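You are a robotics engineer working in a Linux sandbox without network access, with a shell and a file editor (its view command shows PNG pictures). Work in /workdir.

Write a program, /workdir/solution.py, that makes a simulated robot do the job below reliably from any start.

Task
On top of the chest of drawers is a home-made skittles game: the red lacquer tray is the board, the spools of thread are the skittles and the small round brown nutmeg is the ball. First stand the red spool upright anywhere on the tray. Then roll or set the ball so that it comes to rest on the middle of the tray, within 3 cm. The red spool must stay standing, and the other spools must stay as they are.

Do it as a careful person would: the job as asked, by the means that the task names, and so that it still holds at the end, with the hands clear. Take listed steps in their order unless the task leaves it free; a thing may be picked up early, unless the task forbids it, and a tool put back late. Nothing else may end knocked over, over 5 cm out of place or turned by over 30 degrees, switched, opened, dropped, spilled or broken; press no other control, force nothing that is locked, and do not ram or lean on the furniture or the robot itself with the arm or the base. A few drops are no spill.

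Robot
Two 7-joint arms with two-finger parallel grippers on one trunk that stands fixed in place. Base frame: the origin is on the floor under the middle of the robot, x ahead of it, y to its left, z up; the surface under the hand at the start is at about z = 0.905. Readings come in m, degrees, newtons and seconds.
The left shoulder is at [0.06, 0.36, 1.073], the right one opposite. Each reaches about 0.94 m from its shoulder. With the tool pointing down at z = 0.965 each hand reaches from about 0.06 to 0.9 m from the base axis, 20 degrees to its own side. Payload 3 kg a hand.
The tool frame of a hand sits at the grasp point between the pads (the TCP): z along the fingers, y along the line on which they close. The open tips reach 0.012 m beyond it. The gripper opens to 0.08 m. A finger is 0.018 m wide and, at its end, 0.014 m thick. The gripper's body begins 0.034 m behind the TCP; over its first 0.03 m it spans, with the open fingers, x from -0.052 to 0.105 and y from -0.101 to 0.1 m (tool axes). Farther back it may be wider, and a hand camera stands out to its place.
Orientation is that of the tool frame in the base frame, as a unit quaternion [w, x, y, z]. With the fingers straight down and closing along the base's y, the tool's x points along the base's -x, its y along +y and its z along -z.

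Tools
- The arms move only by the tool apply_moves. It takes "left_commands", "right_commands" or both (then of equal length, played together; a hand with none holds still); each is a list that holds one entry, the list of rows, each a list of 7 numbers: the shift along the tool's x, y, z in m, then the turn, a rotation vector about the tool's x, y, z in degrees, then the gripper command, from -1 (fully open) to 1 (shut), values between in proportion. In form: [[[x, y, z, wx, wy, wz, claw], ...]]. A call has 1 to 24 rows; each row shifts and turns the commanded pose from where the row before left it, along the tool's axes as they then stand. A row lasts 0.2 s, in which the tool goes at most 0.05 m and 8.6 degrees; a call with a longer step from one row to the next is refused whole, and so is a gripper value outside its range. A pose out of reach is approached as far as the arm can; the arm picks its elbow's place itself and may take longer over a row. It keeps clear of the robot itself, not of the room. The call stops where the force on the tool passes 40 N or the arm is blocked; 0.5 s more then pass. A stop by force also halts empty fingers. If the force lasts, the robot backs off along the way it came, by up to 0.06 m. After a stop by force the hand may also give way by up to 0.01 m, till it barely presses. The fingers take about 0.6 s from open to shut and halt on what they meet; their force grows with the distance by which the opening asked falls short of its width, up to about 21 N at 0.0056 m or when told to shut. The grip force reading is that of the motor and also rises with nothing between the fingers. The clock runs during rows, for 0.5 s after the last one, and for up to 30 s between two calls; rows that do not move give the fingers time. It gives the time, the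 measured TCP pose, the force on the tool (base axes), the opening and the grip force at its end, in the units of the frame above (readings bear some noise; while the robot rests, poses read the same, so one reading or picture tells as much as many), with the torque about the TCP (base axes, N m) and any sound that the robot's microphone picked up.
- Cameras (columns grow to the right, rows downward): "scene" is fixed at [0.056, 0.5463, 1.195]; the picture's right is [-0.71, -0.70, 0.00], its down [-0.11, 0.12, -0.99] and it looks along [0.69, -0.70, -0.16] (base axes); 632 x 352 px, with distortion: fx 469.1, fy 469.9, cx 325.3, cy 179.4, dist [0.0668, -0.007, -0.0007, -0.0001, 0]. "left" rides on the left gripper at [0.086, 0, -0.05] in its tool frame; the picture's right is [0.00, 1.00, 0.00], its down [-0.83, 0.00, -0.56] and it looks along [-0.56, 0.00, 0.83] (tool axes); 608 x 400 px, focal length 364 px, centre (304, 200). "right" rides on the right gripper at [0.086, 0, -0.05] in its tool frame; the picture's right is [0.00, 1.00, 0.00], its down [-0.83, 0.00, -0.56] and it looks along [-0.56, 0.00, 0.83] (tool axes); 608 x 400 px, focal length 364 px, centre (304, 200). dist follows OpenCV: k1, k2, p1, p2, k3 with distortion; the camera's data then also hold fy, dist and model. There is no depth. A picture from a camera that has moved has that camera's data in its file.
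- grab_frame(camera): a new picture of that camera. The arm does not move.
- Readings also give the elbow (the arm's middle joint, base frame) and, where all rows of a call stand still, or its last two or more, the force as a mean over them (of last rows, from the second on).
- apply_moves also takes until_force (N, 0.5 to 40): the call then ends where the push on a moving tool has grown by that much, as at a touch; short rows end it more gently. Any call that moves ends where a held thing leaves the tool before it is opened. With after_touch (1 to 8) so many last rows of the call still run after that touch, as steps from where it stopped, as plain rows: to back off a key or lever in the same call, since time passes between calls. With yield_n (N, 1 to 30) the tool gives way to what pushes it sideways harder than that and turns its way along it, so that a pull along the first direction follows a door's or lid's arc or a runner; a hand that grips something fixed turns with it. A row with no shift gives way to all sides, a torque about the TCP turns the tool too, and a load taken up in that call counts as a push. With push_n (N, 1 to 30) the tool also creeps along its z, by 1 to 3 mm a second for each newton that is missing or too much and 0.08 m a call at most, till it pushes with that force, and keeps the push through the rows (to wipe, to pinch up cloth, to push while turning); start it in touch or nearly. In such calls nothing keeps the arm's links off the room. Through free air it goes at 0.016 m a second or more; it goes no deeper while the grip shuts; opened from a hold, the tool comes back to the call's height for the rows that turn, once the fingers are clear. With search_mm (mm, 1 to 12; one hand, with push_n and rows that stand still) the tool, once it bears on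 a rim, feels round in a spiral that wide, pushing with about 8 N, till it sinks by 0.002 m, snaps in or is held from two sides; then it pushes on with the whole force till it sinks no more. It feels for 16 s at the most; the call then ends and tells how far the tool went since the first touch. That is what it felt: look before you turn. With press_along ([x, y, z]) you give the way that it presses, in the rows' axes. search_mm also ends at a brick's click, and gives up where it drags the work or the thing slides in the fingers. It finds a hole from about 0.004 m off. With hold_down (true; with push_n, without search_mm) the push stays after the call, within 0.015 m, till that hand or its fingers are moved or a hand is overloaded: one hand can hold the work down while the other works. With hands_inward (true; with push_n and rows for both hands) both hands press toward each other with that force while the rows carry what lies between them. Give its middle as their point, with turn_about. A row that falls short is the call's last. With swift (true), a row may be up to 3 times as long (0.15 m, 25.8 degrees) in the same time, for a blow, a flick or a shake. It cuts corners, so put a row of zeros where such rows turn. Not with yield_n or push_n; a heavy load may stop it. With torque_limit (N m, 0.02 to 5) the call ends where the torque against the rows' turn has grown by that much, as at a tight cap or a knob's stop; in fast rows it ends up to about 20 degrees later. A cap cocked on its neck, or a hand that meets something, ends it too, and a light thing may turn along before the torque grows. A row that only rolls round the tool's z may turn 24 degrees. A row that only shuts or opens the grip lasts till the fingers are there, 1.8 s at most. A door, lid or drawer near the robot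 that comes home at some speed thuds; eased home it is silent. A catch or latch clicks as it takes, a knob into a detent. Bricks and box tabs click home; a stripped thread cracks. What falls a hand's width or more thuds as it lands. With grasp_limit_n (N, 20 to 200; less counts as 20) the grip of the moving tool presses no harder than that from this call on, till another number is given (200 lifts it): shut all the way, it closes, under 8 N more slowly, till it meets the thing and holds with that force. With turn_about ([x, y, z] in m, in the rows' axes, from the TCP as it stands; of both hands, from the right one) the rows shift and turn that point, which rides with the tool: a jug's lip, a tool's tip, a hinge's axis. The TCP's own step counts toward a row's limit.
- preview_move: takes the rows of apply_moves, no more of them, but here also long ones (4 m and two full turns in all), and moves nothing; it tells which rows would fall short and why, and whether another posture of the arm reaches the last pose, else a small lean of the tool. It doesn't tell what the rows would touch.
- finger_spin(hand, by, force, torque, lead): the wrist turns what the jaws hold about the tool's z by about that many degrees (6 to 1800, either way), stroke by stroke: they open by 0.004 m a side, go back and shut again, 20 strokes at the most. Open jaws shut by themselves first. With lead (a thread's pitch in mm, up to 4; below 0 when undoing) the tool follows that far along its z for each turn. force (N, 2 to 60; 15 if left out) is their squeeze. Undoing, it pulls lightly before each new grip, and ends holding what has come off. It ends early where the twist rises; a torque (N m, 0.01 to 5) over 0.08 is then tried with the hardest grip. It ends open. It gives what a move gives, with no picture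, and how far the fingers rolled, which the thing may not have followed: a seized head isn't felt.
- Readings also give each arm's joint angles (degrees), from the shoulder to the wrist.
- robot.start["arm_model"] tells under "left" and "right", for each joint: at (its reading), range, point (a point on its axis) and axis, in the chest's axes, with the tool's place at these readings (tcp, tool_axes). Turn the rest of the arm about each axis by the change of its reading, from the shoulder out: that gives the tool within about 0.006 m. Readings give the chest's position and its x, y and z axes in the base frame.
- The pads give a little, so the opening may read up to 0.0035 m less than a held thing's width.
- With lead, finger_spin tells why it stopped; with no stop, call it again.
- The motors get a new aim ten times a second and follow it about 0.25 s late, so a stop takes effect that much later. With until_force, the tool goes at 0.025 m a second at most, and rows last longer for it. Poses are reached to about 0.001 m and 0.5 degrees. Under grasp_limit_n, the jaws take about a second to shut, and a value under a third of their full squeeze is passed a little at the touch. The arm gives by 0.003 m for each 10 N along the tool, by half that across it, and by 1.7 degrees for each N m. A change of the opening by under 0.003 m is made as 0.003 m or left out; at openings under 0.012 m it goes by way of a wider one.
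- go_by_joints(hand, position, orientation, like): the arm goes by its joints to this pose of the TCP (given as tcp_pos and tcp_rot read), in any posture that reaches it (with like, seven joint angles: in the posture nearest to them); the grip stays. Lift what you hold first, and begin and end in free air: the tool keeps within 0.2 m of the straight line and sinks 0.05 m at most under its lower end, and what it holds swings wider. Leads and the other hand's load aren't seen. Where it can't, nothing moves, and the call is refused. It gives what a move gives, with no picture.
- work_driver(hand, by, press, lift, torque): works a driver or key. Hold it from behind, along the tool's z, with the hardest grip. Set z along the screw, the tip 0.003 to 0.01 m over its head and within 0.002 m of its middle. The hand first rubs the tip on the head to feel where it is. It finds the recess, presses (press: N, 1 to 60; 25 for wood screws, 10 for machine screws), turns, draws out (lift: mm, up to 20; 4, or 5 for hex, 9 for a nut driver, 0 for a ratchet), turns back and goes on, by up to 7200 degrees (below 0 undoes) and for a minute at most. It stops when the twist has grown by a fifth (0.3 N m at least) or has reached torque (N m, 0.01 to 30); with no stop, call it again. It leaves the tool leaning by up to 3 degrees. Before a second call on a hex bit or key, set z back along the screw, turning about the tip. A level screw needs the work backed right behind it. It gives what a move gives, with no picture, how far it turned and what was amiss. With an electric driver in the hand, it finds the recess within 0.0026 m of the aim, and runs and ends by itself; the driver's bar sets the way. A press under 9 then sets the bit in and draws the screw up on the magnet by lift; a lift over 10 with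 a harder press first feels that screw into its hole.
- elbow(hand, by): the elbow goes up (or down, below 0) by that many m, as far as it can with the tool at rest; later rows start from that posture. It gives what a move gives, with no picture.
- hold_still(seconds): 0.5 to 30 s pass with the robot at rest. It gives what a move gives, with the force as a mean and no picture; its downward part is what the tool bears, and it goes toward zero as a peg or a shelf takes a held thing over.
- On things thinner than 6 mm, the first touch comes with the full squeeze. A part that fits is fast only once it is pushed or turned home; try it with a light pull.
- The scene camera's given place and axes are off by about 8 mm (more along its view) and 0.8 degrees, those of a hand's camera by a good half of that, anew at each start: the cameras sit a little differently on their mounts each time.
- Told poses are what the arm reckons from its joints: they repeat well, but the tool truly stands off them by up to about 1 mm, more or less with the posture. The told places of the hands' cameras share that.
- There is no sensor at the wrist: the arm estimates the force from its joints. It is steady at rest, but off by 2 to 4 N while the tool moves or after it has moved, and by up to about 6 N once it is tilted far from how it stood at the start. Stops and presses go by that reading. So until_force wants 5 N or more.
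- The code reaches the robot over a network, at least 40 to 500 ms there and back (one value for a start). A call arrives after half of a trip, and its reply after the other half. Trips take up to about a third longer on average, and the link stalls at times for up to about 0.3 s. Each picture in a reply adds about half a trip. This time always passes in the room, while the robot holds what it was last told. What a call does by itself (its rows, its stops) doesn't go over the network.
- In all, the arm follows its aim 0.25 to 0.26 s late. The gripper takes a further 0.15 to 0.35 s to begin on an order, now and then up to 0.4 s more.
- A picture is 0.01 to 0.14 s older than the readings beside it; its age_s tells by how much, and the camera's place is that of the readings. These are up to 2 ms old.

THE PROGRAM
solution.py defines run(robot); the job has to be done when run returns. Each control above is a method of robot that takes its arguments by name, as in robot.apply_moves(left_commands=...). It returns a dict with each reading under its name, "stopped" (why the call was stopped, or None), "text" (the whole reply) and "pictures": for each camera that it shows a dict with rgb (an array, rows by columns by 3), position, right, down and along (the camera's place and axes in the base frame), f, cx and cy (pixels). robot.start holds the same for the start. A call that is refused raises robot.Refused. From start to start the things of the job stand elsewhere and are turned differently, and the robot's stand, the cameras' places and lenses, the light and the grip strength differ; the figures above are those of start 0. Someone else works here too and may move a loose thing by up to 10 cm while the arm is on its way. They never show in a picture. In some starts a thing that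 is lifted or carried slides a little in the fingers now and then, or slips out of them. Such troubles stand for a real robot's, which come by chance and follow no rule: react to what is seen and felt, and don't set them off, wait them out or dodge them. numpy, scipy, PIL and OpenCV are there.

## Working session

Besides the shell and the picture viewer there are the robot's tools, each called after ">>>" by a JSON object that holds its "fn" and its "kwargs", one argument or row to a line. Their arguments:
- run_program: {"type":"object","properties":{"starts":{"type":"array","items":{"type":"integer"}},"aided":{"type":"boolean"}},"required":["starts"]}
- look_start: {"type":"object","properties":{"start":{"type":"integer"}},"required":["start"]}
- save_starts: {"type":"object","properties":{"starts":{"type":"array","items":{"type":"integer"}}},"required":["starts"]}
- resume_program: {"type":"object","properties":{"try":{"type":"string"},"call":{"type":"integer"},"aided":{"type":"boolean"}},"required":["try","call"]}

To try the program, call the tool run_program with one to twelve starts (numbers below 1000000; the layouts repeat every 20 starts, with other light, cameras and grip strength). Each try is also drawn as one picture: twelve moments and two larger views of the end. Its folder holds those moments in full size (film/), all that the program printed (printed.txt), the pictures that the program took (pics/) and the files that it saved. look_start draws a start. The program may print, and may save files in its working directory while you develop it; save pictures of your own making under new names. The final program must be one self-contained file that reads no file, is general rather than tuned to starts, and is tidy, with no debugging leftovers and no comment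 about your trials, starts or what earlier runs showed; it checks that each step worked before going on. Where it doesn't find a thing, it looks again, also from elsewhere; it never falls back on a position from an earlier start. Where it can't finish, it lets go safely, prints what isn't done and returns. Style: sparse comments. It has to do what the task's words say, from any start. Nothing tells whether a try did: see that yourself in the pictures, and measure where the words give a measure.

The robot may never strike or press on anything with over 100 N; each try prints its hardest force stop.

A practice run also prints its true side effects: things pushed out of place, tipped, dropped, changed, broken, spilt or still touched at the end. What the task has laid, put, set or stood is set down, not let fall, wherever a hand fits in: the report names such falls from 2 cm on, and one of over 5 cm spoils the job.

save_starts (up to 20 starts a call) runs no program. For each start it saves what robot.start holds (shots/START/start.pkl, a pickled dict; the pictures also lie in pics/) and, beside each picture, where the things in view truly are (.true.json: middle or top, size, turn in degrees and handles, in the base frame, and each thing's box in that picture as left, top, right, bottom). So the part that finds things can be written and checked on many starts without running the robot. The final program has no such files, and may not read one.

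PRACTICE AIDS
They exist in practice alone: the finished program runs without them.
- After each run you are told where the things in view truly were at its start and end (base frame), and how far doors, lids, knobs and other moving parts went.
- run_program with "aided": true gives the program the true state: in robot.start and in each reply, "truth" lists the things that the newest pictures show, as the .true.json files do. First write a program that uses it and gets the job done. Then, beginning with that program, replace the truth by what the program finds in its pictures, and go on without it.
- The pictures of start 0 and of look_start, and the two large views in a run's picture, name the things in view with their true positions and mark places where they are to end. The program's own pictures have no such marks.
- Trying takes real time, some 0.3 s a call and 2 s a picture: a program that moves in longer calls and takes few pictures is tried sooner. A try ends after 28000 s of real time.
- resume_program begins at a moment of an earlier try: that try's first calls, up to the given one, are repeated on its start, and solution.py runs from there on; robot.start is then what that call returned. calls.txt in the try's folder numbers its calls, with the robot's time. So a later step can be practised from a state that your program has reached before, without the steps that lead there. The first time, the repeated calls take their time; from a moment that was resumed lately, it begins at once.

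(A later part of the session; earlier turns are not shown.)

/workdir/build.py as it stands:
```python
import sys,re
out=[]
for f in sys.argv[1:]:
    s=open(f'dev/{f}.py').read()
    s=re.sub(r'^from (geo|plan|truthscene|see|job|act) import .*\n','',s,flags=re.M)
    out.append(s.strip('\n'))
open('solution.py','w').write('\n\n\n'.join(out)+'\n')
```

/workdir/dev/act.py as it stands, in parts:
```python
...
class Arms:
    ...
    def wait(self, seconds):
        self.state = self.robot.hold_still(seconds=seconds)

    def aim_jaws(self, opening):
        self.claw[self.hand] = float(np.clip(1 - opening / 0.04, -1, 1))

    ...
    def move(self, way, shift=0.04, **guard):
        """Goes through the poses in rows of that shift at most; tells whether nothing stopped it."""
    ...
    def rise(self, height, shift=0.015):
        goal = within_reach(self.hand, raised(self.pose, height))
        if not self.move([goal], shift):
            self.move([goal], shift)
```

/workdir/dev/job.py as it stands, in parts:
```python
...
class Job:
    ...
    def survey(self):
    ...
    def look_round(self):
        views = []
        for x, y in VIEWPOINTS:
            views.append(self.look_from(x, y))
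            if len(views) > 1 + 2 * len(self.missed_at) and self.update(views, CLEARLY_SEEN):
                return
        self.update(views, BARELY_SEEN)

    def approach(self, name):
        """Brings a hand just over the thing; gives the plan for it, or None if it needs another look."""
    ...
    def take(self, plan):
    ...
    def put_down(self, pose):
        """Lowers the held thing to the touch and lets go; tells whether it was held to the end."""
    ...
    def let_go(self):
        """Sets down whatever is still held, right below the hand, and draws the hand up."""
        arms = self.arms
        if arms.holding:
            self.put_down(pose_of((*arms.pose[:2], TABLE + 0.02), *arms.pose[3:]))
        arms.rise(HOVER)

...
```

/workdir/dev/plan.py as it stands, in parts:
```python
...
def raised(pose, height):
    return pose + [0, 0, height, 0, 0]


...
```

>>> {"fn": "run_program", "kwargs": {
  "starts": [309,310,311,312,313,314,315,316,317,318]
}}

```text
start 309: the program ran to its end; ended at 91 s after 52 calls; force stops 0; side effects: none; picture: runs/026_start309/film.png
truly, at the start (base frame, m): spool of thread middle [0.585, 0.154, 0.922], turned 4.0 degrees; tray top [0.58, -0.091, 0.91], turned 90.0 degrees; nutmeg middle [0.481, 0.146, 0.916], turned -5.0 degrees; hand vacuum power button middle [0.658, 0.3, 1.057], slid to -0.0 (shut 0.0, open 0.002); hand vacuum middle [0.578, 0.3, 0.98], turned 0.0 degrees; spool of thread middle [0.66, -0.161, 0.927], turned 0.0 degrees; spool of thread middle [0.66, -0.101, 0.927], turned 0.0 degrees; lacquer serving tray middle [0.58, -0.091, 0.915], turned 90.0 degrees; spool of thread middle [0.66, -0.041, 0.927], turned 0.0 degrees; lucky gourd ornament middle [0.72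, 0.47, 0.95], turned -90.0 degrees; chest origami drawer middle [0.531, 0.322, 0.779], slid to 0.0 (shut 0.0, open 0.302); chest towel drawer middle [0.531, -0.122, 0.779], slid to -0.0 (shut 0.0, open 0.302)
truly, at the end (base frame, m): spool of thread middle [0.644, 0.014, 0.927], turned -86.0 degrees; tray top [0.58, -0.091, 0.91], turned 90.0 degrees; nutmeg middle [0.578, -0.09, 0.921], turned -14.0 degrees; lacquer serving tray middle [0.58, -0.091, 0.915], turned 90.0 degrees; spool of thread middle [0.66, -0.041, 0.927], turned 0.0 degrees; spool of thread middle [0.66, -0.101, 0.927], turned 0.0 degrees; spool of thread middle [0.66, -0.161, 0.927], turned 0.0 degrees; pendulum clock door middle [0.691, -0.641, 1.28], turned to 0.0 degrees (shut 0.0, open 100.0); hand vacuum power button middle [0.658, 0.3, 1.057], slid to -0.0 (shut 0.0, open 0.002)
truly, parts that move: hand vacuum power button slides from 0 (shut) to 2 (open) mm: -0 at the start, -0 to -0 on the way, -0 at the end; chest origami drawer slides from 0 (shut) to 302 (open) mm: 0 at the start, 0 to 0 on the way, 0 at the end; chest towel drawer slides from 0 (shut) to 302 (open) mm: -0 at the start, -0 to -0 on the way, -0 at the end; chest sock drawer slides from 0 (shut) to 302 (open) mm: -0 at the start, -0 to -0 on the way, -0 at the end; chest shirt drawer slides from 0 (shut) to 302 (open) mm: 0 at the start, 0 to 0 on the way, 0 at the end; pendulum clock door turns from 0 (shut) to 100 (open) degrees: 0 at the start, 0 to 0 on the way, 0 at the end

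start 310: the program ran to its end; ended at 120 s after 58 calls; force stops 0; side effects: none; picture: runs/026_start310/film.png
truly, at the start (base frame, m): spool of thread middle [0.396, 0.058, 0.922], turned -37.0 degrees; tray top [0.591, -0.09, 0.91], turned 90.0 degrees; nutmeg middle [0.583, 0.182, 0.916], turned -40.0 degrees; hand vacuum power button middle [0.608, 0.35, 1.057], slid to -0.0 (shut 0.0, open 0.002); spool of thread middle [0.671, -0.16, 0.927], turned 0.0 degrees; hand vacuum middle [0.528, 0.35, 0.98], turned 0.0 degrees; spool of thread middle [0.671, -0.1, 0.927], turned 0.0 degrees; lacquer serving tray middle [0.591, -0.09, 0.915], turned 90.0 degrees; spool of thread middle [0.671, -0.04, 0.927], turned 0.0 degrees; lucky gourd ornament middle [0.67, 0.52, 0.95], turned -90.0 degrees; chest origami drawer middle [0.481, 0.372, 0.779], slid to 0.0 (shut 0.0, open 0.302); chest towel drawer middle [0.481, -0.072, 0.779], slid to -0.0 (shut 0.0, open 0.302)
truly, at the end (base frame, m): spool of thread middle [0.526, 0.014, 0.927], turned -37.0 degrees; tray top [0.591, -0.09, 0.91], turned 90.0 degrees; nutmeg middle [0.589, -0.09, 0.921], turned -71.0 degrees; pendulum clock door middle [0.641, -0.591, 1.28], turned to 0.0 degrees (shut 0.0, open 100.0); lacquer serving tray middle [0.591, -0.09, 0.915], turned 90.0 degrees; spool of thread middle [0.671, -0.04, 0.927], turned 0.0 degrees; spool of thread middle [0.671, -0.1, 0.927], turned 0.0 degrees; spool of thread middle [0.671, -0.16, 0.927], turned 0.0 degrees
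truly, parts that move: hand vacuum power button slides from 0 (shut) to 2 (open) mm: -0 at the start, -0 to -0 on the way, -0 at the end; chest origami drawer slides from 0 (shut) to 302 (open) mm: 0 at the start, 0 to 0 on the way, 0 at the end; chest towel drawer slides from 0 (shut) to 302 (open) mm: -0 at the start, -0 to -0 on the way, -0 at the end; chest shirt drawer slides from 0 (shut) to 302 (open) mm: 0 at the start, 0 to 0 on the way, 0 at the end; chest sock drawer slides from 0 (shut) to 302 (open) mm: -0 at the start, -0 to -0 on the way, -0 at the end; pendulum clock door turns from 0 (shut) to 100 (open) degrees: 0 at the start, 0 to 0 on the way, 0 at the end

start 311: the program ran to its end; ended at 97 s after 53 calls; force stops 0; side effects: none; picture: runs/026_start311/film.png
truly, at the start (base frame, m): spool of thread middle [0.535, 0.157, 0.922], turned -138.0 degrees; tray top [0.58, -0.039, 0.91], turned 90.0 degrees; nutmeg middle [0.483, 0.155, 0.916], turned 116.0 degrees; spool of thread middle [0.66, -0.109, 0.927], turned 0.0 degrees; spool of thread middle [0.66, -0.049, 0.927], turned 0.0 degrees; hand vacuum power button middle [0.658, 0.3, 1.057], slid to -0.0 (shut 0.0, open 0.002); lacquer serving tray middle [0.58, -0.039, 0.915], turned 90.0 degrees; spool of thread middle [0.66, 0.011, 0.927], turned 0.0 degrees; hand vacuum middle [0.578, 0.3, 0.98], turned 0.0 degrees; chest towel drawer middle [0.531, -0.122, 0.779], slid to -0.0 (shut 0.0, open 0.302); lucky gourd ornament middle [0.72, 0.47, 0.95], turned -90.0 degrees; chest origami drawer middle [0.531, 0.322, 0.779], slid to 0.0 (shut 0.0, open 0.302)
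truly, at the end (base frame, m): spool of thread middle [0.644, 0.066, 0.927], turned -118.0 degrees; tray top [0.58, -0.039, 0.91], turned 90.0 degrees; nutmeg middle [0.579, -0.038, 0.921], turned 112.0 degrees; spool of thread middle [0.66, -0.049, 0.927], turned 0.0 degrees; spool of thread middle [0.66, -0.109, 0.927], turned 0.0 degrees; lacquer serving tray middle [0.58, -0.039, 0.915], turned 90.0 degrees; spool of thread middle [0.66, 0.011, 0.927], turned 0.0 degrees; hand vacuum power button middle [0.658, 0.3, 1.057], slid to -0.0 (shut 0.0, open 0.002); hand vacuum middle [0.578, 0.3, 0.98], turned 0.0 degrees
truly, parts that move: hand vacuum power button slides from 0 (shut) to 2 (open) mm: -0 at the start, -0 to -0 on the way, -0 at the end; chest towel drawer slides from 0 (shut) to 302 (open) mm: -0 at the start, -0 to -0 on the way, -0 at the end; chest origami drawer slides from 0 (shut) to 302 (open) mm: 0 at the start, 0 to 0 on the way, 0 at the end; chest sock drawer slides from 0 (shut) to 302 (open) mm: -0 at the start, -0 to -0 on the way, -0 at the end

start 312: the program ran to its end; ended at 87 s after 52 calls; force stops 0; side effects: none; picture: runs/026_start312/film.png
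truly, at the start (base frame, m): spool of thread middle [0.637, 0.176, 0.922], turned -164.0 degrees; tray top [0.562, -0.09, 0.91], turned 90.0 degrees; nutmeg middle [0.558, 0.103, 0.916], turned -114.0 degrees; hand vacuum power button middle [0.608, 0.35, 1.057], slid to -0.0 (shut 0.0, open 0.002); hand vacuum middle [0.528, 0.35, 0.98], turned 0.0 degrees; lacquer serving tray middle [0.562, -0.09, 0.915], turned 90.0 degrees; spool of thread middle [0.642, -0.16, 0.927], turned 0.0 degrees; spool of thread middle [0.642, -0.1, 0.927], turned 0.0 degrees; spool of thread middle [0.642, -0.04, 0.927], turned 0.0 degrees; lucky gourd ornament middle [0.67, 0.52, 0.95], turned -90.0 degrees; chest towel drawer middle [0.481, -0.072, 0.779], slid to -0.0 (shut 0.0, open 0.302); chest origami drawer middle [0.481, 0.372, 0.779], slid to 0.0 (shut 0.0, open 0.302)
truly, at the end (base frame, m): spool of thread middle [0.627, 0.015, 0.927], turned -164.0 degrees; tray top [0.562, -0.09, 0.91], turned 90.0 degrees; nutmeg middle [0.562, -0.091, 0.921], turned -52.0 degrees; pendulum clock door middle [0.641, -0.591, 1.28], turned to 0.0 degrees (shut 0.0, open 100.0); spool of thread middle [0.642, -0.04, 0.927], turned 0.0 degrees; lacquer serving tray middle [0.562, -0.09, 0.915], turned 90.0 degrees; spool of thread middle [0.642, -0.1, 0.927], turned 0.0 degrees; spool of thread middle [0.642, -0.16, 0.927], turned 0.0 degrees
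truly, parts that move: hand vacuum power button slides from 0 (shut) to 2 (open) mm: -0 at the start, -0 to -0 on the way, -0 at the end; chest towel drawer slides from 0 (shut) to 302 (open) mm: -0 at the start, -0 to -0 on the way, -0 at the end; chest origami drawer slides from 0 (shut) to 302 (open) mm: 0 at the start, 0 to 0 on the way, 0 at the end; pendulum clock door turns from 0 (shut) to 100 (open) degrees: 0 at the start, 0 to 0 on the way, 0 at the end; pendulum clock winding crank turns from 0 (shut) to 360 (open) degrees: 0 at the start, 0 to 0 on the way, 0 at the end

start 313: the program ran to its end; ended at 109 s after 60 calls; force stops 0; side effects: none; picture: runs/026_start313/film.png
truly, at the start (base frame, m): spool of thread middle [0.469, 0.09, 0.922], turned -143.0 degrees; tray top [0.661, -0.14, 0.91], turned 90.0 degrees; nutmeg middle [0.541, 0.155, 0.916], turned 83.0 degrees; hand vacuum power button middle [0.658, 0.3, 1.057], slid to -0.0 (shut 0.0, open 0.002); hand vacuum middle [0.578, 0.3, 0.98], turned 0.0 degrees; spool of thread middle [0.741, -0.21, 0.927], turned 0.0 degrees; lacquer serving tray middle [0.661, -0.14, 0.915], turned 90.0 degrees; spool of thread middle [0.741, -0.15, 0.927], turned 0.0 degrees; spool of thread middle [0.741, -0.09, 0.927], turned 0.0 degrees; chest origami drawer middle [0.531, 0.322, 0.779], slid to 0.0 (shut 0.0, open 0.302); pendulum clock door middle [0.691, -0.641, 1.28], turned to 0.0 degrees (shut 0.0, open 100.0); lucky gourd ornament middle [0.72, 0.47, 0.95], turned -90.0 degrees
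truly, at the end (base frame, m): spool of thread middle [0.725, -0.035, 0.927], turned -93.0 degrees; tray top [0.661, -0.14, 0.91], turned 90.0 degrees; nutmeg middle [0.66, -0.14, 0.921], turned 52.0 degrees; hand vacuum power button middle [0.658, 0.3, 1.057], slid to -0.0 (shut 0.0, open 0.002); hand vacuum middle [0.578, 0.3, 0.98], turned 0.0 degrees; pendulum clock door middle [0.691, -0.641, 1.28], turned to 0.0 degrees (shut 0.0, open 100.0); spool of thread middle [0.741, -0.09, 0.927], turned 0.0 degrees; lacquer serving tray middle [0.661, -0.14, 0.915], turned 90.0 degrees
truly, parts that move: hand vacuum power button slides from 0 (shut) to 2 (open) mm: -0 at the start, -0 to -0 on the way, -0 at the end; chest origami drawer slides from 0 (shut) to 302 (open) mm: 0 at the start, 0 to 0 on the way, 0 at the end; pendulum clock door turns from 0 (shut) to 100 (open) degrees: 0 at the start, 0 to 0 on the way, 0 at the end; chest towel drawer slides from 0 (shut) to 302 (open) mm: -0 at the start, -0 to -0 on the way, -0 at the end; chest sock drawer slides from 0 (shut) to 302 (open) mm: -0 at the start, -0 to -0 on the way, -0 at the end; chest shirt drawer slides from 0 (shut) to 302 (open) mm: 0 at the start, 0 to 0 on the way, 0 at the end

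start 314: the program ran to its end; ended at 149 s after 70 calls; force stops 0; side effects: none; picture: runs/026_start314/film.png
truly, at the start (base frame, m): spool of thread middle [0.528, 0.165, 0.922], turned -30.0 degrees; tray top [0.58, -0.15, 0.91], turned 90.0 degrees; nutmeg middle [0.613, 0.207, 0.916], turned 107.0 degrees; hand vacuum power button middle [0.658, 0.35, 1.057], slid to -0.0 (shut 0.0, open 0.002); hand vacuum middle [0.578, 0.35, 0.98], turned 0.0 degrees; lacquer serving tray middle [0.58, -0.15, 0.915], turned 90.0 degrees; spool of thread middle [0.66, -0.16, 0.927], turned 0.0 degrees; spool of thread middle [0.66, -0.1, 0.927], turned 0.0 degrees; spool of thread middle [0.66, -0.22, 0.927], turned 0.0 degrees; lucky gourd ornament middle [0.72, 0.52, 0.95], turned -90.0 degrees; chest origami drawer middle [0.531, 0.372, 0.779], slid to 0.0 (shut 0.0, open 0.302); chest towel drawer middle [0.531, -0.072, 0.779], slid to -0.0 (shut 0.0, open 0.302)
truly, at the end (base frame, m): spool of thread middle [0.514, -0.043, 0.927], turned -27.0 degrees; tray top [0.58, -0.15, 0.91], turned 90.0 degrees; nutmeg middle [0.578, -0.148, 0.921], turned 42.0 degrees; spool of thread middle [0.66, -0.1, 0.927], turned 0.0 degrees; lacquer serving tray middle [0.58, -0.15, 0.915], turned 90.0 degrees; spool of thread middle [0.66, -0.16, 0.927], turned 0.0 degrees; pendulum clock door middle [0.691, -0.591, 1.28], turned to 0.0 degrees (shut 0.0, open 100.0); spool of thread middle [0.66, -0.22, 0.927], turned 0.0 degrees
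truly, parts that move: hand vacuum power button slides from 0 (shut) to 2 (open) mm: -0 at the start, -0 to -0 on the way, -0 at the end; chest origami drawer slides from 0 (shut) to 302 (open) mm: 0 at the start, 0 to 0 on the way, 0 at the end; chest towel drawer slides from 0 (shut) to 302 (open) mm: -0 at the start, -0 to -0 on the way, -0 at the end; chest shirt drawer slides from 0 (shut) to 302 (open) mm: 0 at the start, 0 to 0 on the way, 0 at the end; chest sock drawer slides from 0 (shut) to 302 (open) mm: -0 at the start, -0 to -0 on the way, -0 at the end; pendulum clock door turns from 0 (shut) to 100 (open) degrees: 0 at the start, 0 to 0 on the way, 0 at the end

start 315: the program ran to its end; ended at 135 s after 68 calls; force stops 0; side effects: nutmeg tipped; picture: runs/026_start315/film.png
truly, at the start (base frame, m): spool of thread middle [0.597, 0.159, 0.922], turned 152.0 degrees; tray top [0.58, -0.04, 0.91], turned 90.0 degrees; nutmeg middle [0.54, 0.154, 0.916], turned -93.0 degrees; hand vacuum power button middle [0.658, 0.3, 1.057], slid to -0.0 (shut 0.0, open 0.002); hand vacuum middle [0.578, 0.3, 0.98], turned 0.0 degrees; spool of thread middle [0.66, -0.11, 0.927], turned 0.0 degrees; lacquer serving tray middle [0.58, -0.04, 0.915], turned 90.0 degrees; lucky gourd ornament middle [0.72, 0.47, 0.95], turned -90.0 degrees; spool of thread middle [0.66, -0.05, 0.927], turned 0.0 degrees; spool of thread middle [0.66, 0.01, 0.927], turned 0.0 degrees; chest origami drawer middle [0.531, 0.322, 0.779], slid to 0.0 (shut 0.0, open 0.302); chest towel drawer middle [0.531, -0.122, 0.779], slid to -0.0 (shut 0.0, open 0.302)
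truly, at the end (base frame, m): spool of thread middle [0.644, 0.064, 0.927], turned 52.0 degrees; tray top [0.58, -0.04, 0.91], turned 90.0 degrees; nutmeg middle [0.58, -0.041, 0.92], turned 170.0 degrees; spool of thread middle [0.66, -0.05, 0.927], turned 0.0 degrees; spool of thread middle [0.66, -0.11, 0.927], turned 0.0 degrees; lacquer serving tray middle [0.58, -0.04, 0.915], turned 90.0 degrees; spool of thread middle [0.66, 0.01, 0.927], turned 0.0 degrees; hand vacuum power button middle [0.658, 0.3, 1.057], slid to -0.0 (shut 0.0, open 0.002); hand vacuum middle [0.578, 0.3, 0.98], turned 0.0 degrees
truly, parts that move: hand vacuum power button slides from 0 (shut) to 2 (open) mm: -0 at the start, -0 to -0 on the way, -0 at the end; chest origami drawer slides from 0 (shut) to 302 (open) mm: 0 at the start, 0 to 0 on the way, 0 at the end; chest towel drawer slides from 0 (shut) to 302 (open) mm: -0 at the start, -0 to -0 on the way, -0 at the end; chest sock drawer slides from 0 (shut) to 302 (open) mm: -0 at the start, -0 to -0 on the way, -0 at the end; chest shirt drawer slides from 0 (shut) to 302 (open) mm: 0 at the start, 0 to 0 on the way, 0 at the end

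start 316: the program ran to its end; ended at 102 s after 52 calls; force stops 0; side effects: none; picture: runs/026_start316/film.png
truly, at the start (base frame, m): spool of thread middle [0.511, 0.201, 0.922], turned -51.0 degrees; tray top [0.678, -0.09, 0.91], turned 90.0 degrees; nutmeg middle [0.593, 0.204, 0.916], turned -75.0 degrees; hand vacuum power button middle [0.658, 0.35, 1.057], slid to -0.0 (shut 0.0, open 0.002); hand vacuum middle [0.578, 0.35, 0.98], turned 0.0 degrees; lacquer serving tray middle [0.678, -0.09, 0.915], turned 90.0 degrees; spool of thread middle [0.758, -0.16, 0.927], turned 0.0 degrees; spool of thread middle [0.758, -0.1, 0.927], turned 0.0 degrees; spool of thread middle [0.758, -0.04, 0.927], turned 0.0 degrees; chest towel drawer middle [0.531, -0.072, 0.779], slid to -0.0 (shut 0.0, open 0.302); lucky gourd ornament middle [0.72, 0.52, 0.95], turned -90.0 degrees; chest origami drawer middle [0.531, 0.372, 0.779], slid to 0.0 (shut 0.0, open 0.302)
truly, at the end (base frame, m): spool of thread middle [0.743, 0.014, 0.927], turned -91.0 degrees; tray top [0.678, -0.09, 0.91], turned 90.0 degrees; nutmeg middle [0.678, -0.089, 0.921], turned -126.0 degrees; pendulum clock door middle [0.691, -0.591, 1.28], turned to 0.0 degrees (shut 0.0, open 100.0); lacquer serving tray middle [0.678, -0.09, 0.915], turned 90.0 degrees; spool of thread middle [0.758, -0.04, 0.927], turned 0.0 degrees; spool of thread middle [0.758, -0.1, 0.927], turned 0.0 degrees; spool of thread middle [0.758, -0.16, 0.927], turned 0.0 degrees
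truly, parts that move: hand vacuum power button slides from 0 (shut) to 2 (open) mm: -0 at the start, -0 to -0 on the way, -0 at the end; chest towel drawer slides from 0 (shut) to 302 (open) mm: -0 at the start, -0 to -0 on the way, -0 at the end; chest origami drawer slides from 0 (shut) to 302 (open) mm: 0 at the start, 0 to 0 on the way, 0 at the end; pendulum clock door turns from 0 (shut) to 100 (open) degrees: 0 at the start, 0 to 0 on the way, 0 at the end; chest sock drawer slides from 0 (shut) to 302 (open) mm: -0 at the start, -0 to -0 on the way, -0 at the end; chest shirt drawer slides from 0 (shut) to 302 (open) mm: 0 at the start, 0 to 0 on the way, 0 at the end

start 317: the program ran to its end; ended at 91 s after 52 calls; force stops 0; side effects: none; picture: runs/026_start317/film.png
truly, at the start (base frame, m): spool of thread middle [0.625, 0.151, 0.922], turned 176.0 degrees; tray top [0.651, -0.14, 0.91], turned 90.0 degrees; nutmeg middle [0.624, 0.088, 0.916], turned -8.0 degrees; hand vacuum power button middle [0.658, 0.3, 1.057], slid to -0.0 (shut 0.0, open 0.002); hand vacuum middle [0.578, 0.3, 0.98], turned 0.0 degrees; lucky gourd ornament middle [0.72, 0.47, 0.95], turned -90.0 degrees; lacquer serving tray middle [0.651, -0.14, 0.915], turned 90.0 degrees; spool of thread middle [0.731, -0.15, 0.927], turned 0.0 degrees; spool of thread middle [0.731, -0.21, 0.927], turned 0.0 degrees; spool of thread middle [0.731, -0.09, 0.927], turned 0.0 degrees; chest origami drawer middle [0.531, 0.322, 0.779], slid to 0.0 (shut 0.0, open 0.302); chest towel drawer middle [0.531, -0.122, 0.779], slid to -0.0 (shut 0.0, open 0.302)
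truly, at the end (base frame, m): spool of thread middle [0.586, -0.036, 0.927], turned 166.0 degrees; tray top [0.651, -0.14, 0.91], turned 90.0 degrees; nutmeg middle [0.65, -0.14, 0.921], turned -8.0 degrees; lacquer serving tray middle [0.651, -0.14, 0.915], turned 90.0 degrees; spool of thread middle [0.731, -0.09, 0.927], turned 0.0 degrees; pendulum clock door middle [0.691, -0.641, 1.28], turned to 0.0 degrees (shut 0.0, open 100.0); spool of thread middle [0.731, -0.15, 0.927], turned 0.0 degrees; spool of thread middle [0.731, -0.21, 0.927], turned 0.0 degrees; hand vacuum power button middle [0.658, 0.3, 1.057], slid to -0.0 (shut 0.0, open 0.002)
truly, parts that move: hand vacuum power button slides from 0 (shut) to 2 (open) mm: -0 at the start, -0 to -0 on the way, -0 at the end; chest origami drawer slides from 0 (shut) to 302 (open) mm: 0 at the start, 0 to 0 on the way, 0 at the end; chest towel drawer slides from 0 (shut) to 302 (open) mm: -0 at the start, -0 to -0 on the way, -0 at the end; pendulum clock door turns from 0 (shut) to 100 (open) degrees: 0 at the start, 0 to 0 on the way, 0 at the end; chest shirt drawer slides from 0 (shut) to 302 (open) mm: 0 at the start, 0 to 0 on the way, 0 at the end

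start 318: the program ran to its end; ended at 103 s after 52 calls; force stops 0; side effects: none; picture: runs/026_start318/film.png
truly, at the start (base frame, m): spool of thread middle [0.533, 0.099, 0.922], turned -153.0 degrees; tray top [0.64, -0.14, 0.91], turned 90.0 degrees; nutmeg middle [0.444, 0.091, 0.916], turned 76.0 degrees; hand vacuum power button middle [0.658, 0.3, 1.057], slid to -0.0 (shut 0.0, open 0.002); hand vacuum middle [0.578, 0.3, 0.98], turned 0.0 degrees; spool of thread middle [0.72, -0.21, 0.927], turned 0.0 degrees; lacquer serving tray middle [0.64, -0.14, 0.915], turned 90.0 degrees; spool of thread middle [0.72, -0.15, 0.927], turned 0.0 degrees; spool of thread middle [0.72, -0.09, 0.927], turned 0.0 degrees; pendulum clock door middle [0.691, -0.641, 1.28], turned to 0.0 degrees (shut 0.0, open 100.0); lucky gourd ornament middle [0.72, 0.47, 0.95], turned -90.0 degrees; chest towel drawer middle [0.531, -0.122, 0.779], slid to -0.0 (shut 0.0, open 0.302); chest origami drawer middle [0.531, 0.322, 0.779], slid to 0.0 (shut 0.0, open 0.302)
truly, at the end (base frame, m): spool of thread middle [0.64, -0.035, 0.927], turned -153.0 degrees; tray top [0.64, -0.14, 0.91], turned 90.0 degrees; nutmeg middle [0.637, -0.14, 0.921], turned 77.0 degrees; lacquer serving tray middle [0.64, -0.14, 0.915], turned 90.0 degrees; spool of thread middle [0.72, -0.09, 0.927], turned 0.0 degrees; spool of thread middle [0.72, -0.15, 0.927], turned 0.0 degrees; pendulum clock door middle [0.691, -0.641, 1.28], turned to 0.0 degrees (shut 0.0, open 100.0); spool of thread middle [0.72, -0.21, 0.927], turned 0.0 degrees; hand vacuum power button middle [0.658, 0.3, 1.057], slid to -0.0 (shut 0.0, open 0.002)
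truly, parts that move: hand vacuum power button slides from 0 (shut) to 2 (open) mm: -0 at the start, -0 to -0 on the way, -0 at the end; pendulum clock door turns from 0 (shut) to 100 (open) degrees: 0 at the start, 0 to 0 on the way, 0 at the end; chest towel drawer slides from 0 (shut) to 302 (open) mm: -0 at the start, -0 to -0 on the way, -0 at the end; chest origami drawer slides from 0 (shut) to 302 (open) mm: 0 at the start, 0 to 0 on the way, 0 at the end; chest shirt drawer slides from 0 (shut) to 302 (open) mm: 0 at the start, 0 to 0 on the way, 0 at the end; chest sock drawer slides from 0 (shut) to 302 (open) mm: -0 at the start, -0 to -0 on the way, -0 at the end
```

View /workdir/runs/026_start314/film.png

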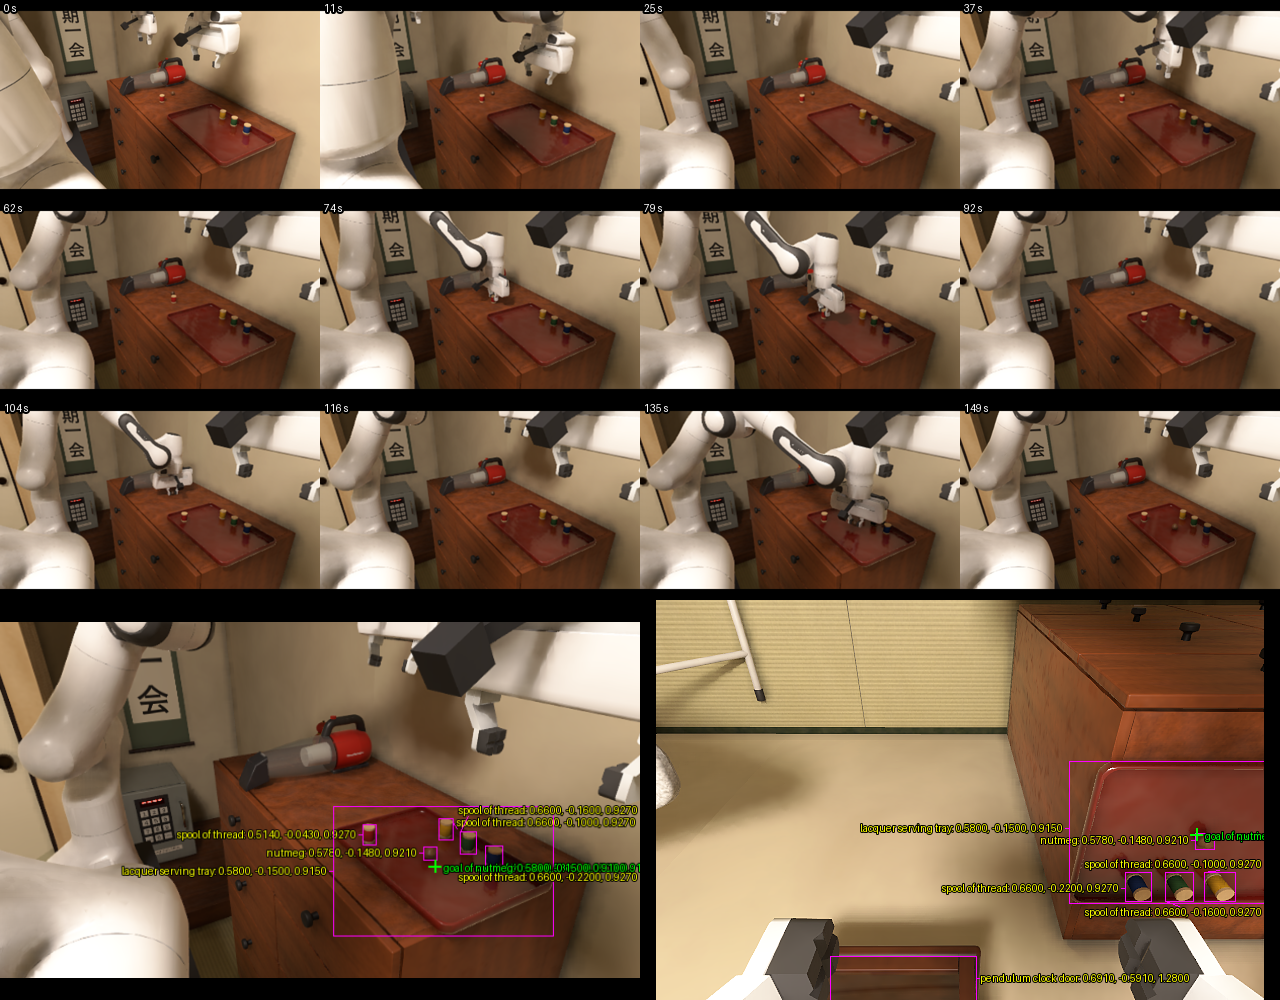

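```bash
cd /workdir; for s in 314 315; do awk '{printf "%s:%s ", $2, substr($4,1,1)}' runs/026_start$s/calls.txt | cut -d' ' -f21-; ls runs/026_start$s/pics | grep png | tr '\n' ' '; echo; cat runs/026_start$s/printed.txt; done
```

```text
37.0:a 37.4:g 41.1:a 41.5:g 55.4:a 55.8:g 59.3:a 59.7:g 62.3:a 62.7:g 67.0:a 67.5:g 69.1:a 71.4:a 73.8:a 75.5:a 78.8:a 81.4:a 83.5:a 85.5:a 88.5:a 88.9:g 91.5:a 92.0:g 96.9:a 97.4:g 99.1:a 101.4:a 103.8:a 105.4:a 107.3:h 109.4:a 113.2:a 113.7:g 116.2:a 116.7:g 121.8:a 122.2:g 123.8:a 126.1:a 128.3:a 130.0:a 135.0:a 137.6:a 139.9:a 141.9:a 145.2:a 145.7:g 148.2:a 148.7:g 
000_left.png 000_right.png 000_scene.png 004_right.png 006_right.png 009_right.png 011_right.png 015_left.png 018_left.png 020_left.png 023_left.png 025_left.png 028_left.png 030_left.png 033_left.png 035_left.png 038_left.png 040_left.png 054_left.png 057_left.png 060_left.png 070_left.png 073_left.png 075_left.png 088_left.png 090_left.png 
32.0:a 32.2:g 35.5:a 35.8:g 50.7:a 51.6:a 51.9:g 53.2:a 55.4:a 57.3:a 58.9:a 63.0:a 65.4:a 67.3:a 69.3:a 72.1:a 72.3:g 74.6:a 74.9:g 80.3:a 85.1:a 85.3:g 86.7:a 88.8:a 90.8:a 92.3:a 93.9:a 95.6:h 97.4:a 101.3:a 101.6:g 103.9:a 104.2:g 109.1:a 109.4:g 111.1:a 113.3:a 115.4:a 117.0:a 120.5:a 122.5:a 123.8:a 125.8:a 127.7:a 131.5:a 131.7:g 134.1:a 134.3:g 
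000_left.png 000_right.png 000_scene.png 003_right.png 006_right.png 008_right.png 011_right.png 015_left.png 017_left.png 019_left.png 022_left.png 024_left.png 027_left.png 029_left.png 033_left.png 046_left.png 049_left.png 053_right.png 065_right.png 068_right.png 070_right.png 085_right.png 087_right.png 
```

```bash
cd /workdir; cat > dev/exp7.py <<'E'
def _work(self):
    self.survey()
    rng=np.random.default_rng(2); res={}; seq=''; k=0; tipped=False
    while k<75:
        if 'ball' not in self.scene.things: break
        plan=self.approach("ball")
        if plan is None: self.look_round(); continue
        base=plan.pick.copy()
        while k<75:
            v='abc'[k%3]; k+=1
            plan.pick=base+[0,0,{'a':0,'b':-0.0015,'c':0.002}[v],rng.uniform(-12,12),0]
            self.arms.aim_jaws(plan.opening)
            self.arms.move([raised(plan.pick,0.03)])
            if not self.take(plan): seq+='?'; break
            ok=self.arms.move([raised(plan.pick,0.028)],0.012) and self.arms.holding
            if ok: self.arms.wait(1.5); ok=self.arms.holding
            seq+=v if ok else v.upper()
            if not ok: break
            if not self.put_down(plan.pick): seq+='!'; break
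            self.arms.rise(0.03)
        self.let_go(); self.look_round()
    print('Not done: exp',seq)
Job.work=_work
E
python3 build.py geo see plan act job devlog exp7
```

```text
(no output)
```

>>> {"fn": "run_program", "kwargs": {
  "starts": [314,315,182]
}}

```text
start 314: the program ran to its end; ended at 1511 s after 722 calls; force stops 1, the hardest at 40 N; side effects: none; picture: runs/027_start314/film.png
truly, at the start (base frame, m): spool of thread middle [0.528, 0.165, 0.922], turned -30.0 degrees; tray top [0.58, -0.15, 0.91], turned 90.0 degrees; nutmeg middle [0.613, 0.207, 0.916], turned 107.0 degrees; hand vacuum power button middle [0.658, 0.35, 1.057], slid to -0.0 (shut 0.0, open 0.002); hand vacuum middle [0.578, 0.35, 0.98], turned 0.0 degrees; lacquer serving tray middle [0.58, -0.15, 0.915], turned 90.0 degrees; spool of thread middle [0.66, -0.16, 0.927], turned 0.0 degrees; spool of thread middle [0.66, -0.1, 0.927], turned 0.0 degrees; spool of thread middle [0.66, -0.22, 0.927], turned 0.0 degrees; lucky gourd ornament middle [0.72, 0.52, 0.95], turned -90.0 degrees; chest origami drawer middle [0.531, 0.372, 0.779], slid to 0.0 (shut 0.0, open 0.302); chest towel drawer middle [0.531, -0.072, 0.779], slid to -0.0 (shut 0.0, open 0.302)
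truly, at the end (base frame, m): spool of thread middle [0.528, 0.165, 0.922], turned -30.0 degrees; tray top [0.58, -0.15, 0.91], turned 90.0 degrees; nutmeg middle [0.608, 0.204, 0.916], turned 105.0 degrees; spool of thread middle [0.66, -0.1, 0.927], turned 0.0 degrees; lacquer serving tray middle [0.58, -0.15, 0.915], turned 90.0 degrees; spool of thread middle [0.66, -0.16, 0.927], turned 0.0 degrees; pendulum clock door middle [0.691, -0.591, 1.28], turned to 0.0 degrees (shut 0.0, open 100.0); spool of thread middle [0.66, -0.22, 0.927], turned 0.0 degrees
truly, parts that move: hand vacuum power button slides from 0 (shut) to 2 (open) mm: -0 at the start, -0 to -0 on the way, -0 at the end; chest origami drawer slides from 0 (shut) to 302 (open) mm: 0 at the start, 0 to 0 on the way, 0 at the end; chest towel drawer slides from 0 (shut) to 302 (open) mm: -0 at the start, -0 to -0 on the way, -0 at the end; chest sock drawer slides from 0 (shut) to 302 (open) mm: -0 at the start, -0 to -0 on the way, -0 at the end; pendulum clock door turns from 0 (shut) to 100 (open) degrees: 0 at the start, 0 to 0 on the way, 0 at the end
Not done: exp abcabcabcabcabcabcabcabcabcabcAbcabcaBcabcabcAbcAbcabcabcabcabcabcaBcabcabc

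start 315: the program ran to its end; ended at 1353 s after 718 calls; force stops 0; side effects: none; picture: runs/027_start315/film.png
truly, at the start (base frame, m): spool of thread middle [0.597, 0.159, 0.922], turned 152.0 degrees; tray top [0.58, -0.04, 0.91], turned 90.0 degrees; nutmeg middle [0.54, 0.154, 0.916], turned -93.0 degrees; hand vacuum power button middle [0.658, 0.3, 1.057], slid to -0.0 (shut 0.0, open 0.002); hand vacuum middle [0.578, 0.3, 0.98], turned 0.0 degrees; spool of thread middle [0.66, -0.11, 0.927], turned 0.0 degrees; lacquer serving tray middle [0.58, -0.04, 0.915], turned 90.0 degrees; lucky gourd ornament middle [0.72, 0.47, 0.95], turned -90.0 degrees; spool of thread middle [0.66, -0.05, 0.927], turned 0.0 degrees; spool of thread middle [0.66, 0.01, 0.927], turned 0.0 degrees; chest origami drawer middle [0.531, 0.322, 0.779], slid to 0.0 (shut 0.0, open 0.302); chest towel drawer middle [0.531, -0.122, 0.779], slid to -0.0 (shut 0.0, open 0.302)
truly, at the end (base frame, m): spool of thread middle [0.597, 0.155, 0.922], turned 151.0 degrees; tray top [0.58, -0.04, 0.91], turned 90.0 degrees; nutmeg middle [0.553, 0.235, 0.916], turned -63.0 degrees; lacquer serving tray middle [0.58, -0.04, 0.915], turned 90.0 degrees; spool of thread middle [0.66, -0.05, 0.927], turned 0.0 degrees; spool of thread middle [0.66, -0.11, 0.927], turned 0.0 degrees; spool of thread middle [0.66, 0.01, 0.927], turned 0.0 degrees; pendulum clock door middle [0.691, -0.641, 1.28], turned to 0.0 degrees (shut 0.0, open 100.0); hand vacuum power button middle [0.658, 0.3, 1.057], slid to -0.0 (shut 0.0, open 0.002)
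truly, parts that move: hand vacuum power button slides from 0 (shut) to 2 (open) mm: -0 at the start, -0 to -0 on the way, -0 at the end; chest origami drawer slides from 0 (shut) to 302 (open) mm: 0 at the start, 0 to 0 on the way, 0 at the end; chest towel drawer slides from 0 (shut) to 302 (open) mm: -0 at the start, -0 to -0 on the way, -0 at the end; chest sock drawer slides from 0 (shut) to 302 (open) mm: -0 at the start, -0 to -0 on the way, -0 at the end; pendulum clock door turns from 0 (shut) to 100 (open) degrees: 0 at the start, 0 to 0 on the way, 0 at the end
TAKE False
Not done: exp ?bcabcabcabcabcabcabcabcabcabcabcabcabcabcabcabcabcabcabcabcabcabcabcabcabc

start 182: the program ran to its end; ended at 1484 s after 734 calls; force stops 0; side effects: nutmeg tipped; picture: runs/027_start182/film.png
truly, at the start (base frame, m): spool of thread middle [0.608, 0.109, 0.922], turned -44.0 degrees; tray top [0.58, -0.115, 0.91], turned 90.0 degrees; nutmeg middle [0.563, 0.074, 0.916], turned 94.0 degrees; hand vacuum power button middle [0.658, 0.25, 1.057], slid to -0.0 (shut 0.0, open 0.002); lacquer serving tray middle [0.58, -0.115, 0.915], turned 90.0 degrees; spool of thread middle [0.66, -0.185, 0.927], turned 0.0 degrees; spool of thread middle [0.66, -0.125, 0.927], turned 0.0 degrees; hand vacuum middle [0.578, 0.25, 0.98], turned 0.0 degrees; spool of thread middle [0.66, -0.065, 0.927], turned 0.0 degrees; chest towel drawer middle [0.531, -0.172, 0.779], slid to -0.0 (shut 0.0, open 0.302); lucky gourd ornament middle [0.72, 0.42, 0.95], turned -90.0 degrees; chest origami drawer middle [0.531, 0.272, 0.779], slid to 0.0 (shut 0.0, open 0.302)
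truly, at the end (base frame, m): spool of thread middle [0.608, 0.109, 0.922], turned -44.0 degrees; tray top [0.58, -0.115, 0.91], turned 90.0 degrees; nutmeg middle [0.516, 0.185, 0.915], turned -88.0 degrees; spool of thread middle [0.66, -0.065, 0.927], turned 0.0 degrees; spool of thread middle [0.66, -0.125, 0.927], turned 0.0 degrees; lacquer serving tray middle [0.58, -0.115, 0.915], turned 90.0 degrees; spool of thread middle [0.66, -0.185, 0.927], turned 0.0 degrees; hand vacuum power button middle [0.658, 0.25, 1.057], slid to -0.0 (shut 0.0, open 0.002); hand vacuum middle [0.578, 0.25, 0.98], turned 0.0 degrees
truly, parts that move: hand vacuum power button slides from 0 (shut) to 2 (open) mm: -0 at the start, -0 to -0 on the way, -0 at the end; chest towel drawer slides from 0 (shut) to 302 (open) mm: -0 at the start, -0 to -0 on the way, -0 at the end; chest origami drawer slides from 0 (shut) to 302 (open) mm: 0 at the start, 0 to 0 on the way, 0 at the end; chest sock drawer slides from 0 (shut) to 302 (open) mm: -0 at the start, -0 to -0 on the way, -0 at the end
RECHECK ball None
TAKE False
Not done: exp aBcabcabcabcabcabcabcabcabcabcaBcabcabcabcabcabcabcabcabca?cabcaBcabcabcAbc
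```

```bash
cd /workdir; grep -h STOP runs/027_start314/dbg.txt | grep -v 'held t' | grep -vE 'to \[[^]]*, 0\.91[0-9],' | cut -c1-230 | head -5; echo; grep -hE 'F \[[^]]*[ [-][1-9][0-9]\.' runs/027_start314/dbg.txt | cut -c1-230 | head -5; echo; grep -n -m1 -B8 -A8 'TAKE False' runs/027_start315/dbg.txt | cut -c1-170; grep -E '^PLAN' runs/027_start315/dbg.txt | head -4; echo;  grep -n -m1 -B4 'TAKE False' runs/027_start182/dbg.txt | cut -c1-170
```

```text
28-  t=52.0 left to [0.539, 0.154, 0.987, 70.0, -15.0] n3 err [-0.4, -0.1, -0.2, 0.2, -0.1] open 0.05 F [-1.5, -0.6, -2.0] q7 110.0 
29-  look 11 approach
30-RECHECK ball True
31-  t=53.6 left to [0.539, 0.154, 0.951, 64.279, -15.0] n1 err [-0.2, -0.6, -0.3, -0.1, 0.3] open 0.05 F [0.0, -0.2, -0.5] q7 106.8 
32-  t=54.8 left to [0.539, 0.154, 0.951, 64.279, -15.0] n1 err [0.7, -0.3, 0.3, -0.1, 0.0] open 0.05 F [0.0, -0.8, -1.0] q7 107.0 
33-  t=56.9 left to [0.539, 0.154, 0.921, 64.279, -15.0] n1 err [-0.2, -0.4, -0.1, -0.1, 0.0] open 0.05 F [-0.2, 0.6, 0.3] q7 109.3 
34-  grip 0 -> 0.0
35-  grip 0.05 -> 0.0497
36:TAKE False
37-  t=63.0 left to [0.539, 0.153, 0.981, 64.232, -15.041] n1 err [0.1, 0.3, 0.4, -0.0, 0.1] open 0.0497 F [-1.7, -0.1, -1.4] q7 104.8 
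38-  t=66.3 left to [0.45, 0.08, 1.25, 0.0, 15.0] n3 err [-1.8, -0.3, -0.6, 0.2, -0.2] open 0.0794 F [-1.1, 1.6, -0.7] q7 32.4 
39-  look 12 look_round
40-  t=68.9 left to [0.534, -0.057, 1.25, 0.0, 15.0] n3 err [-0.2, 0.0, 0.3, 0.3, -0.2] open 0.0794 F [-1.9, -0.5, -0.2] q7 43.5 
41-  look 13 look_round
42-  t=71.6 left to [0.6, 0.14, 1.25, 0.0, 15.0] n3 err [1.9, -0.4, -0.4, -0.3, 0.2] open 0.0794 F [-1.7, 0.1, -1.1] q7 22.0 
43-  look 14 look_round
44-  t=75.0 left to [0.43, -0.14, 1.25, 0.0, 15.0] n3 err [0.4, 0.0, -0.4, -0.2, -0.3] open 0.0794 F [-1.4, 2.5, -1.1] q7 54.9 
PLAN ('ball', 'left', [0.539, 0.154, 0.921, 70.0, -15.0], 0.05, [0.579, -0.04, 0.926, 40.0, -15.0]) 0.4
PLAN ('ball', 'left', [0.554, 0.223, 0.92, -90.0, 45.0], 0.036, [0.578, -0.04, 0.927, -130.0, 45.0]) 0.7

634-  t=1136.4 left to [0.504, 0.143, 0.949, 67.773, -8.0] n1 err [0.7, 0.1, 0.1, 0.3, 0.0] open 0.0505 F [1.3, 0.6, 0.9] q7 104.8 
635-  t=1138.7 left to [0.504, 0.143, 0.919, 67.773, -8.0] n1 err [0.1, -0.2, -0.3, -0.2, 0.1] open 0.0505 F [-1.5, -0.2, 0.9] q7 106.2 
636-  grip 0 -> 0.0
637-  grip 0.05 -> 0.0497
638:TAKE False
```

```bash
cd /workdir; grep -o 'STOP.*' runs/027_start314/dbg.txt | sed -E 's/[0-9]+/N/g' | cut -c1-70 | sort | uniq -c; grep -vE 'apply_moves$|hold_still$|grab_frame$' runs/027_start314/calls.txt | head -5; python3 - <<'E'
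import re,ast
L=open('/workdir/runs/027_start314/dbg.txt').read().split('\n'); prev=None; k=0; out=[]
for i,l in enumerate(L):
    if l.startswith('TAKE'):
        k+=1; t0=float(re.search(r't=(\S+)',L[i-2]).group(1)); t1=float(re.search(r't=(\S+)',L[i+1]).group(1)); out.append((round(t1-t0,1),k,'abc'[(k-1)%3],L[i-1].split()[-1]))
print(sorted(out)[-4:],sorted(out)[len(out)//2])
for r in ('314','182'):
    L=open(f'/workdir/runs/027_start{r}/dbg.txt').read().split('\n'); ops={v:[] for v in 'abc'}; k=0
    for i,l in enumerate(L):
        if l.startswith('TAKE'):
            ops['abc'[k%3]].append(round(float(L[i-1].split()[-1])*1000,1)); k+=1
    for v in 'abc': print(r,v,*ops[v])
E
```

```text
     69 STOP stopped in row N (left hand): the force on the tool changed by as
      1 STOP stopped in row N (left hand): the force on the tool passed its li
      5 STOP stopped in row N (left hand): the held thing left the tool; the c
[(4.2, 34, 'a', '0.0208'), (4.2, 36, 'c', '0.0198'), (4.2, 68, 'b', '0.02'), (4.3, 6, 'c', '0.0208')] (3.9, 58, 'a', '0.0205')
314 a 20.3 20.0 19.5 20.8 20.0 20.0 19.5 19.8 19.5 20.0 19.5 20.8 19.5 19.8 20.0 20.3 19.5 20.3 19.8 20.5 19.5 19.5 19.5 19.5 19.5
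314 b 19.8 20.8 19.5 20.5 20.5 20.8 19.5 20.3 20.5 19.5 20.8 19.8 19.5 20.3 20.0 20.0 19.5 20.8 20.8 19.5 19.5 19.8 20.0 19.5 19.5
314 c 20.8 20.8 20.0 19.5 19.2 19.2 19.5 19.5 19.0 19.0 20.5 19.8 19.5 19.5 19.5 19.5 20.8 20.3 19.5 19.8 19.5 20.3 19.0 20.3 19.5
182 a 20.0 18.6 18.6 18.6 18.6 18.6 18.6 18.6 18.6 18.9 18.6 21.6 21.6 21.6 21.6 21.6 21.6 21.6 21.9 21.3 21.6 21.6 21.6 21.9 21.6
182 b 19.4 18.9 18.9 18.9 18.9 18.9 18.9 18.9 18.9 18.9 18.9 21.6 21.9 22.1 21.9 21.6 21.9 21.6 21.6 49.7 21.9 22.1 21.6 21.6 27.3
182 c 18.6 18.6 18.6 18.6 18.6 18.6 18.6 18.6 18.9 18.6 21.6 21.6 21.6 21.6 21.6 21.6 21.6 21.6 21.3 21.6 21.6 21.6 21.6 21.9 21.3
```

```bash
cd /workdir; grep -n -B6 -A3 'passed its li' runs/027_start314/dbg.txt | cut -c1-190; python3 - <<'E'
L=open('/workdir/runs/027_start314/dbg.txt').read().split('\n'); k=0
for l in L:
    k+=l.startswith('TAKE')
    if 'passed its li' in l: print(k,'abc'[(k-1)%3])
E
```

```text
101-  t=195.2 left to [0.613, 0.208, 0.948, 69.324, 0.0] n1 err [0.2, 0.0, 0.1, 0.1, -0.2] open 0.0504 F [1.7, -0.1, -0.9] q7 84.6 
102-  t=196.6 left to [0.613, 0.208, 0.948, 69.324, 0.0] n1 err [0.2, 0.1, 0.1, 0.1, -0.2] open 0.0504 F [1.8, -0.1, -0.9] q7 84.6 
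103-  t=198.9 left to [0.613, 0.208, 0.918, 69.324, 0.0] n1 err [-0.0, -0.2, -0.5, 0.1, 0.4] open 0.0504 F [-0.4, -0.9, 0.1] q7 84.0 
104-  grip 0 -> 0.0195
105-TAKE True
106-  t=203.0 left to [0.613, 0.208, 0.946, 69.324, 0.0] n1 err [-0.0, -0.3, 0.2, 0.1, -0.2] open 0.0195 F [-0.1, -0.8, -0.7] q7 84.6 
107:  t=208.6 left to [0.613, 0.208, 0.914, 69.324, 0.0] n1 err [-0.2, -0.4, 3.5, 0.1, -0.1] open 0.0195 F [1.8, 0.1, 0.8] q7 84.6 STOP stopped in row 12 (left hand): the force on the tool p
108-  grip 0.04 -> 0.0406
109-PUT True
110-  t=212.5 left to [0.612, 0.207, 0.948, 69.383, -0.094] n1 err [0.0, 0.0, 0.5, -0.0, -0.1] open 0.0406 F [-0.3, 0.5, -1.6] q7 84.6 
8 b
```

```bash
cd /workdir; sed -i "s/k<75/k<110/g; s/'abc'\[k%3\]/'ac'[k%2]/; s/rng.uniform(-12,12)/rng.uniform(-6,6)/" dev/exp7.py; python3 build.py geo see plan act job devlog exp7
```

```text
(no output)
```

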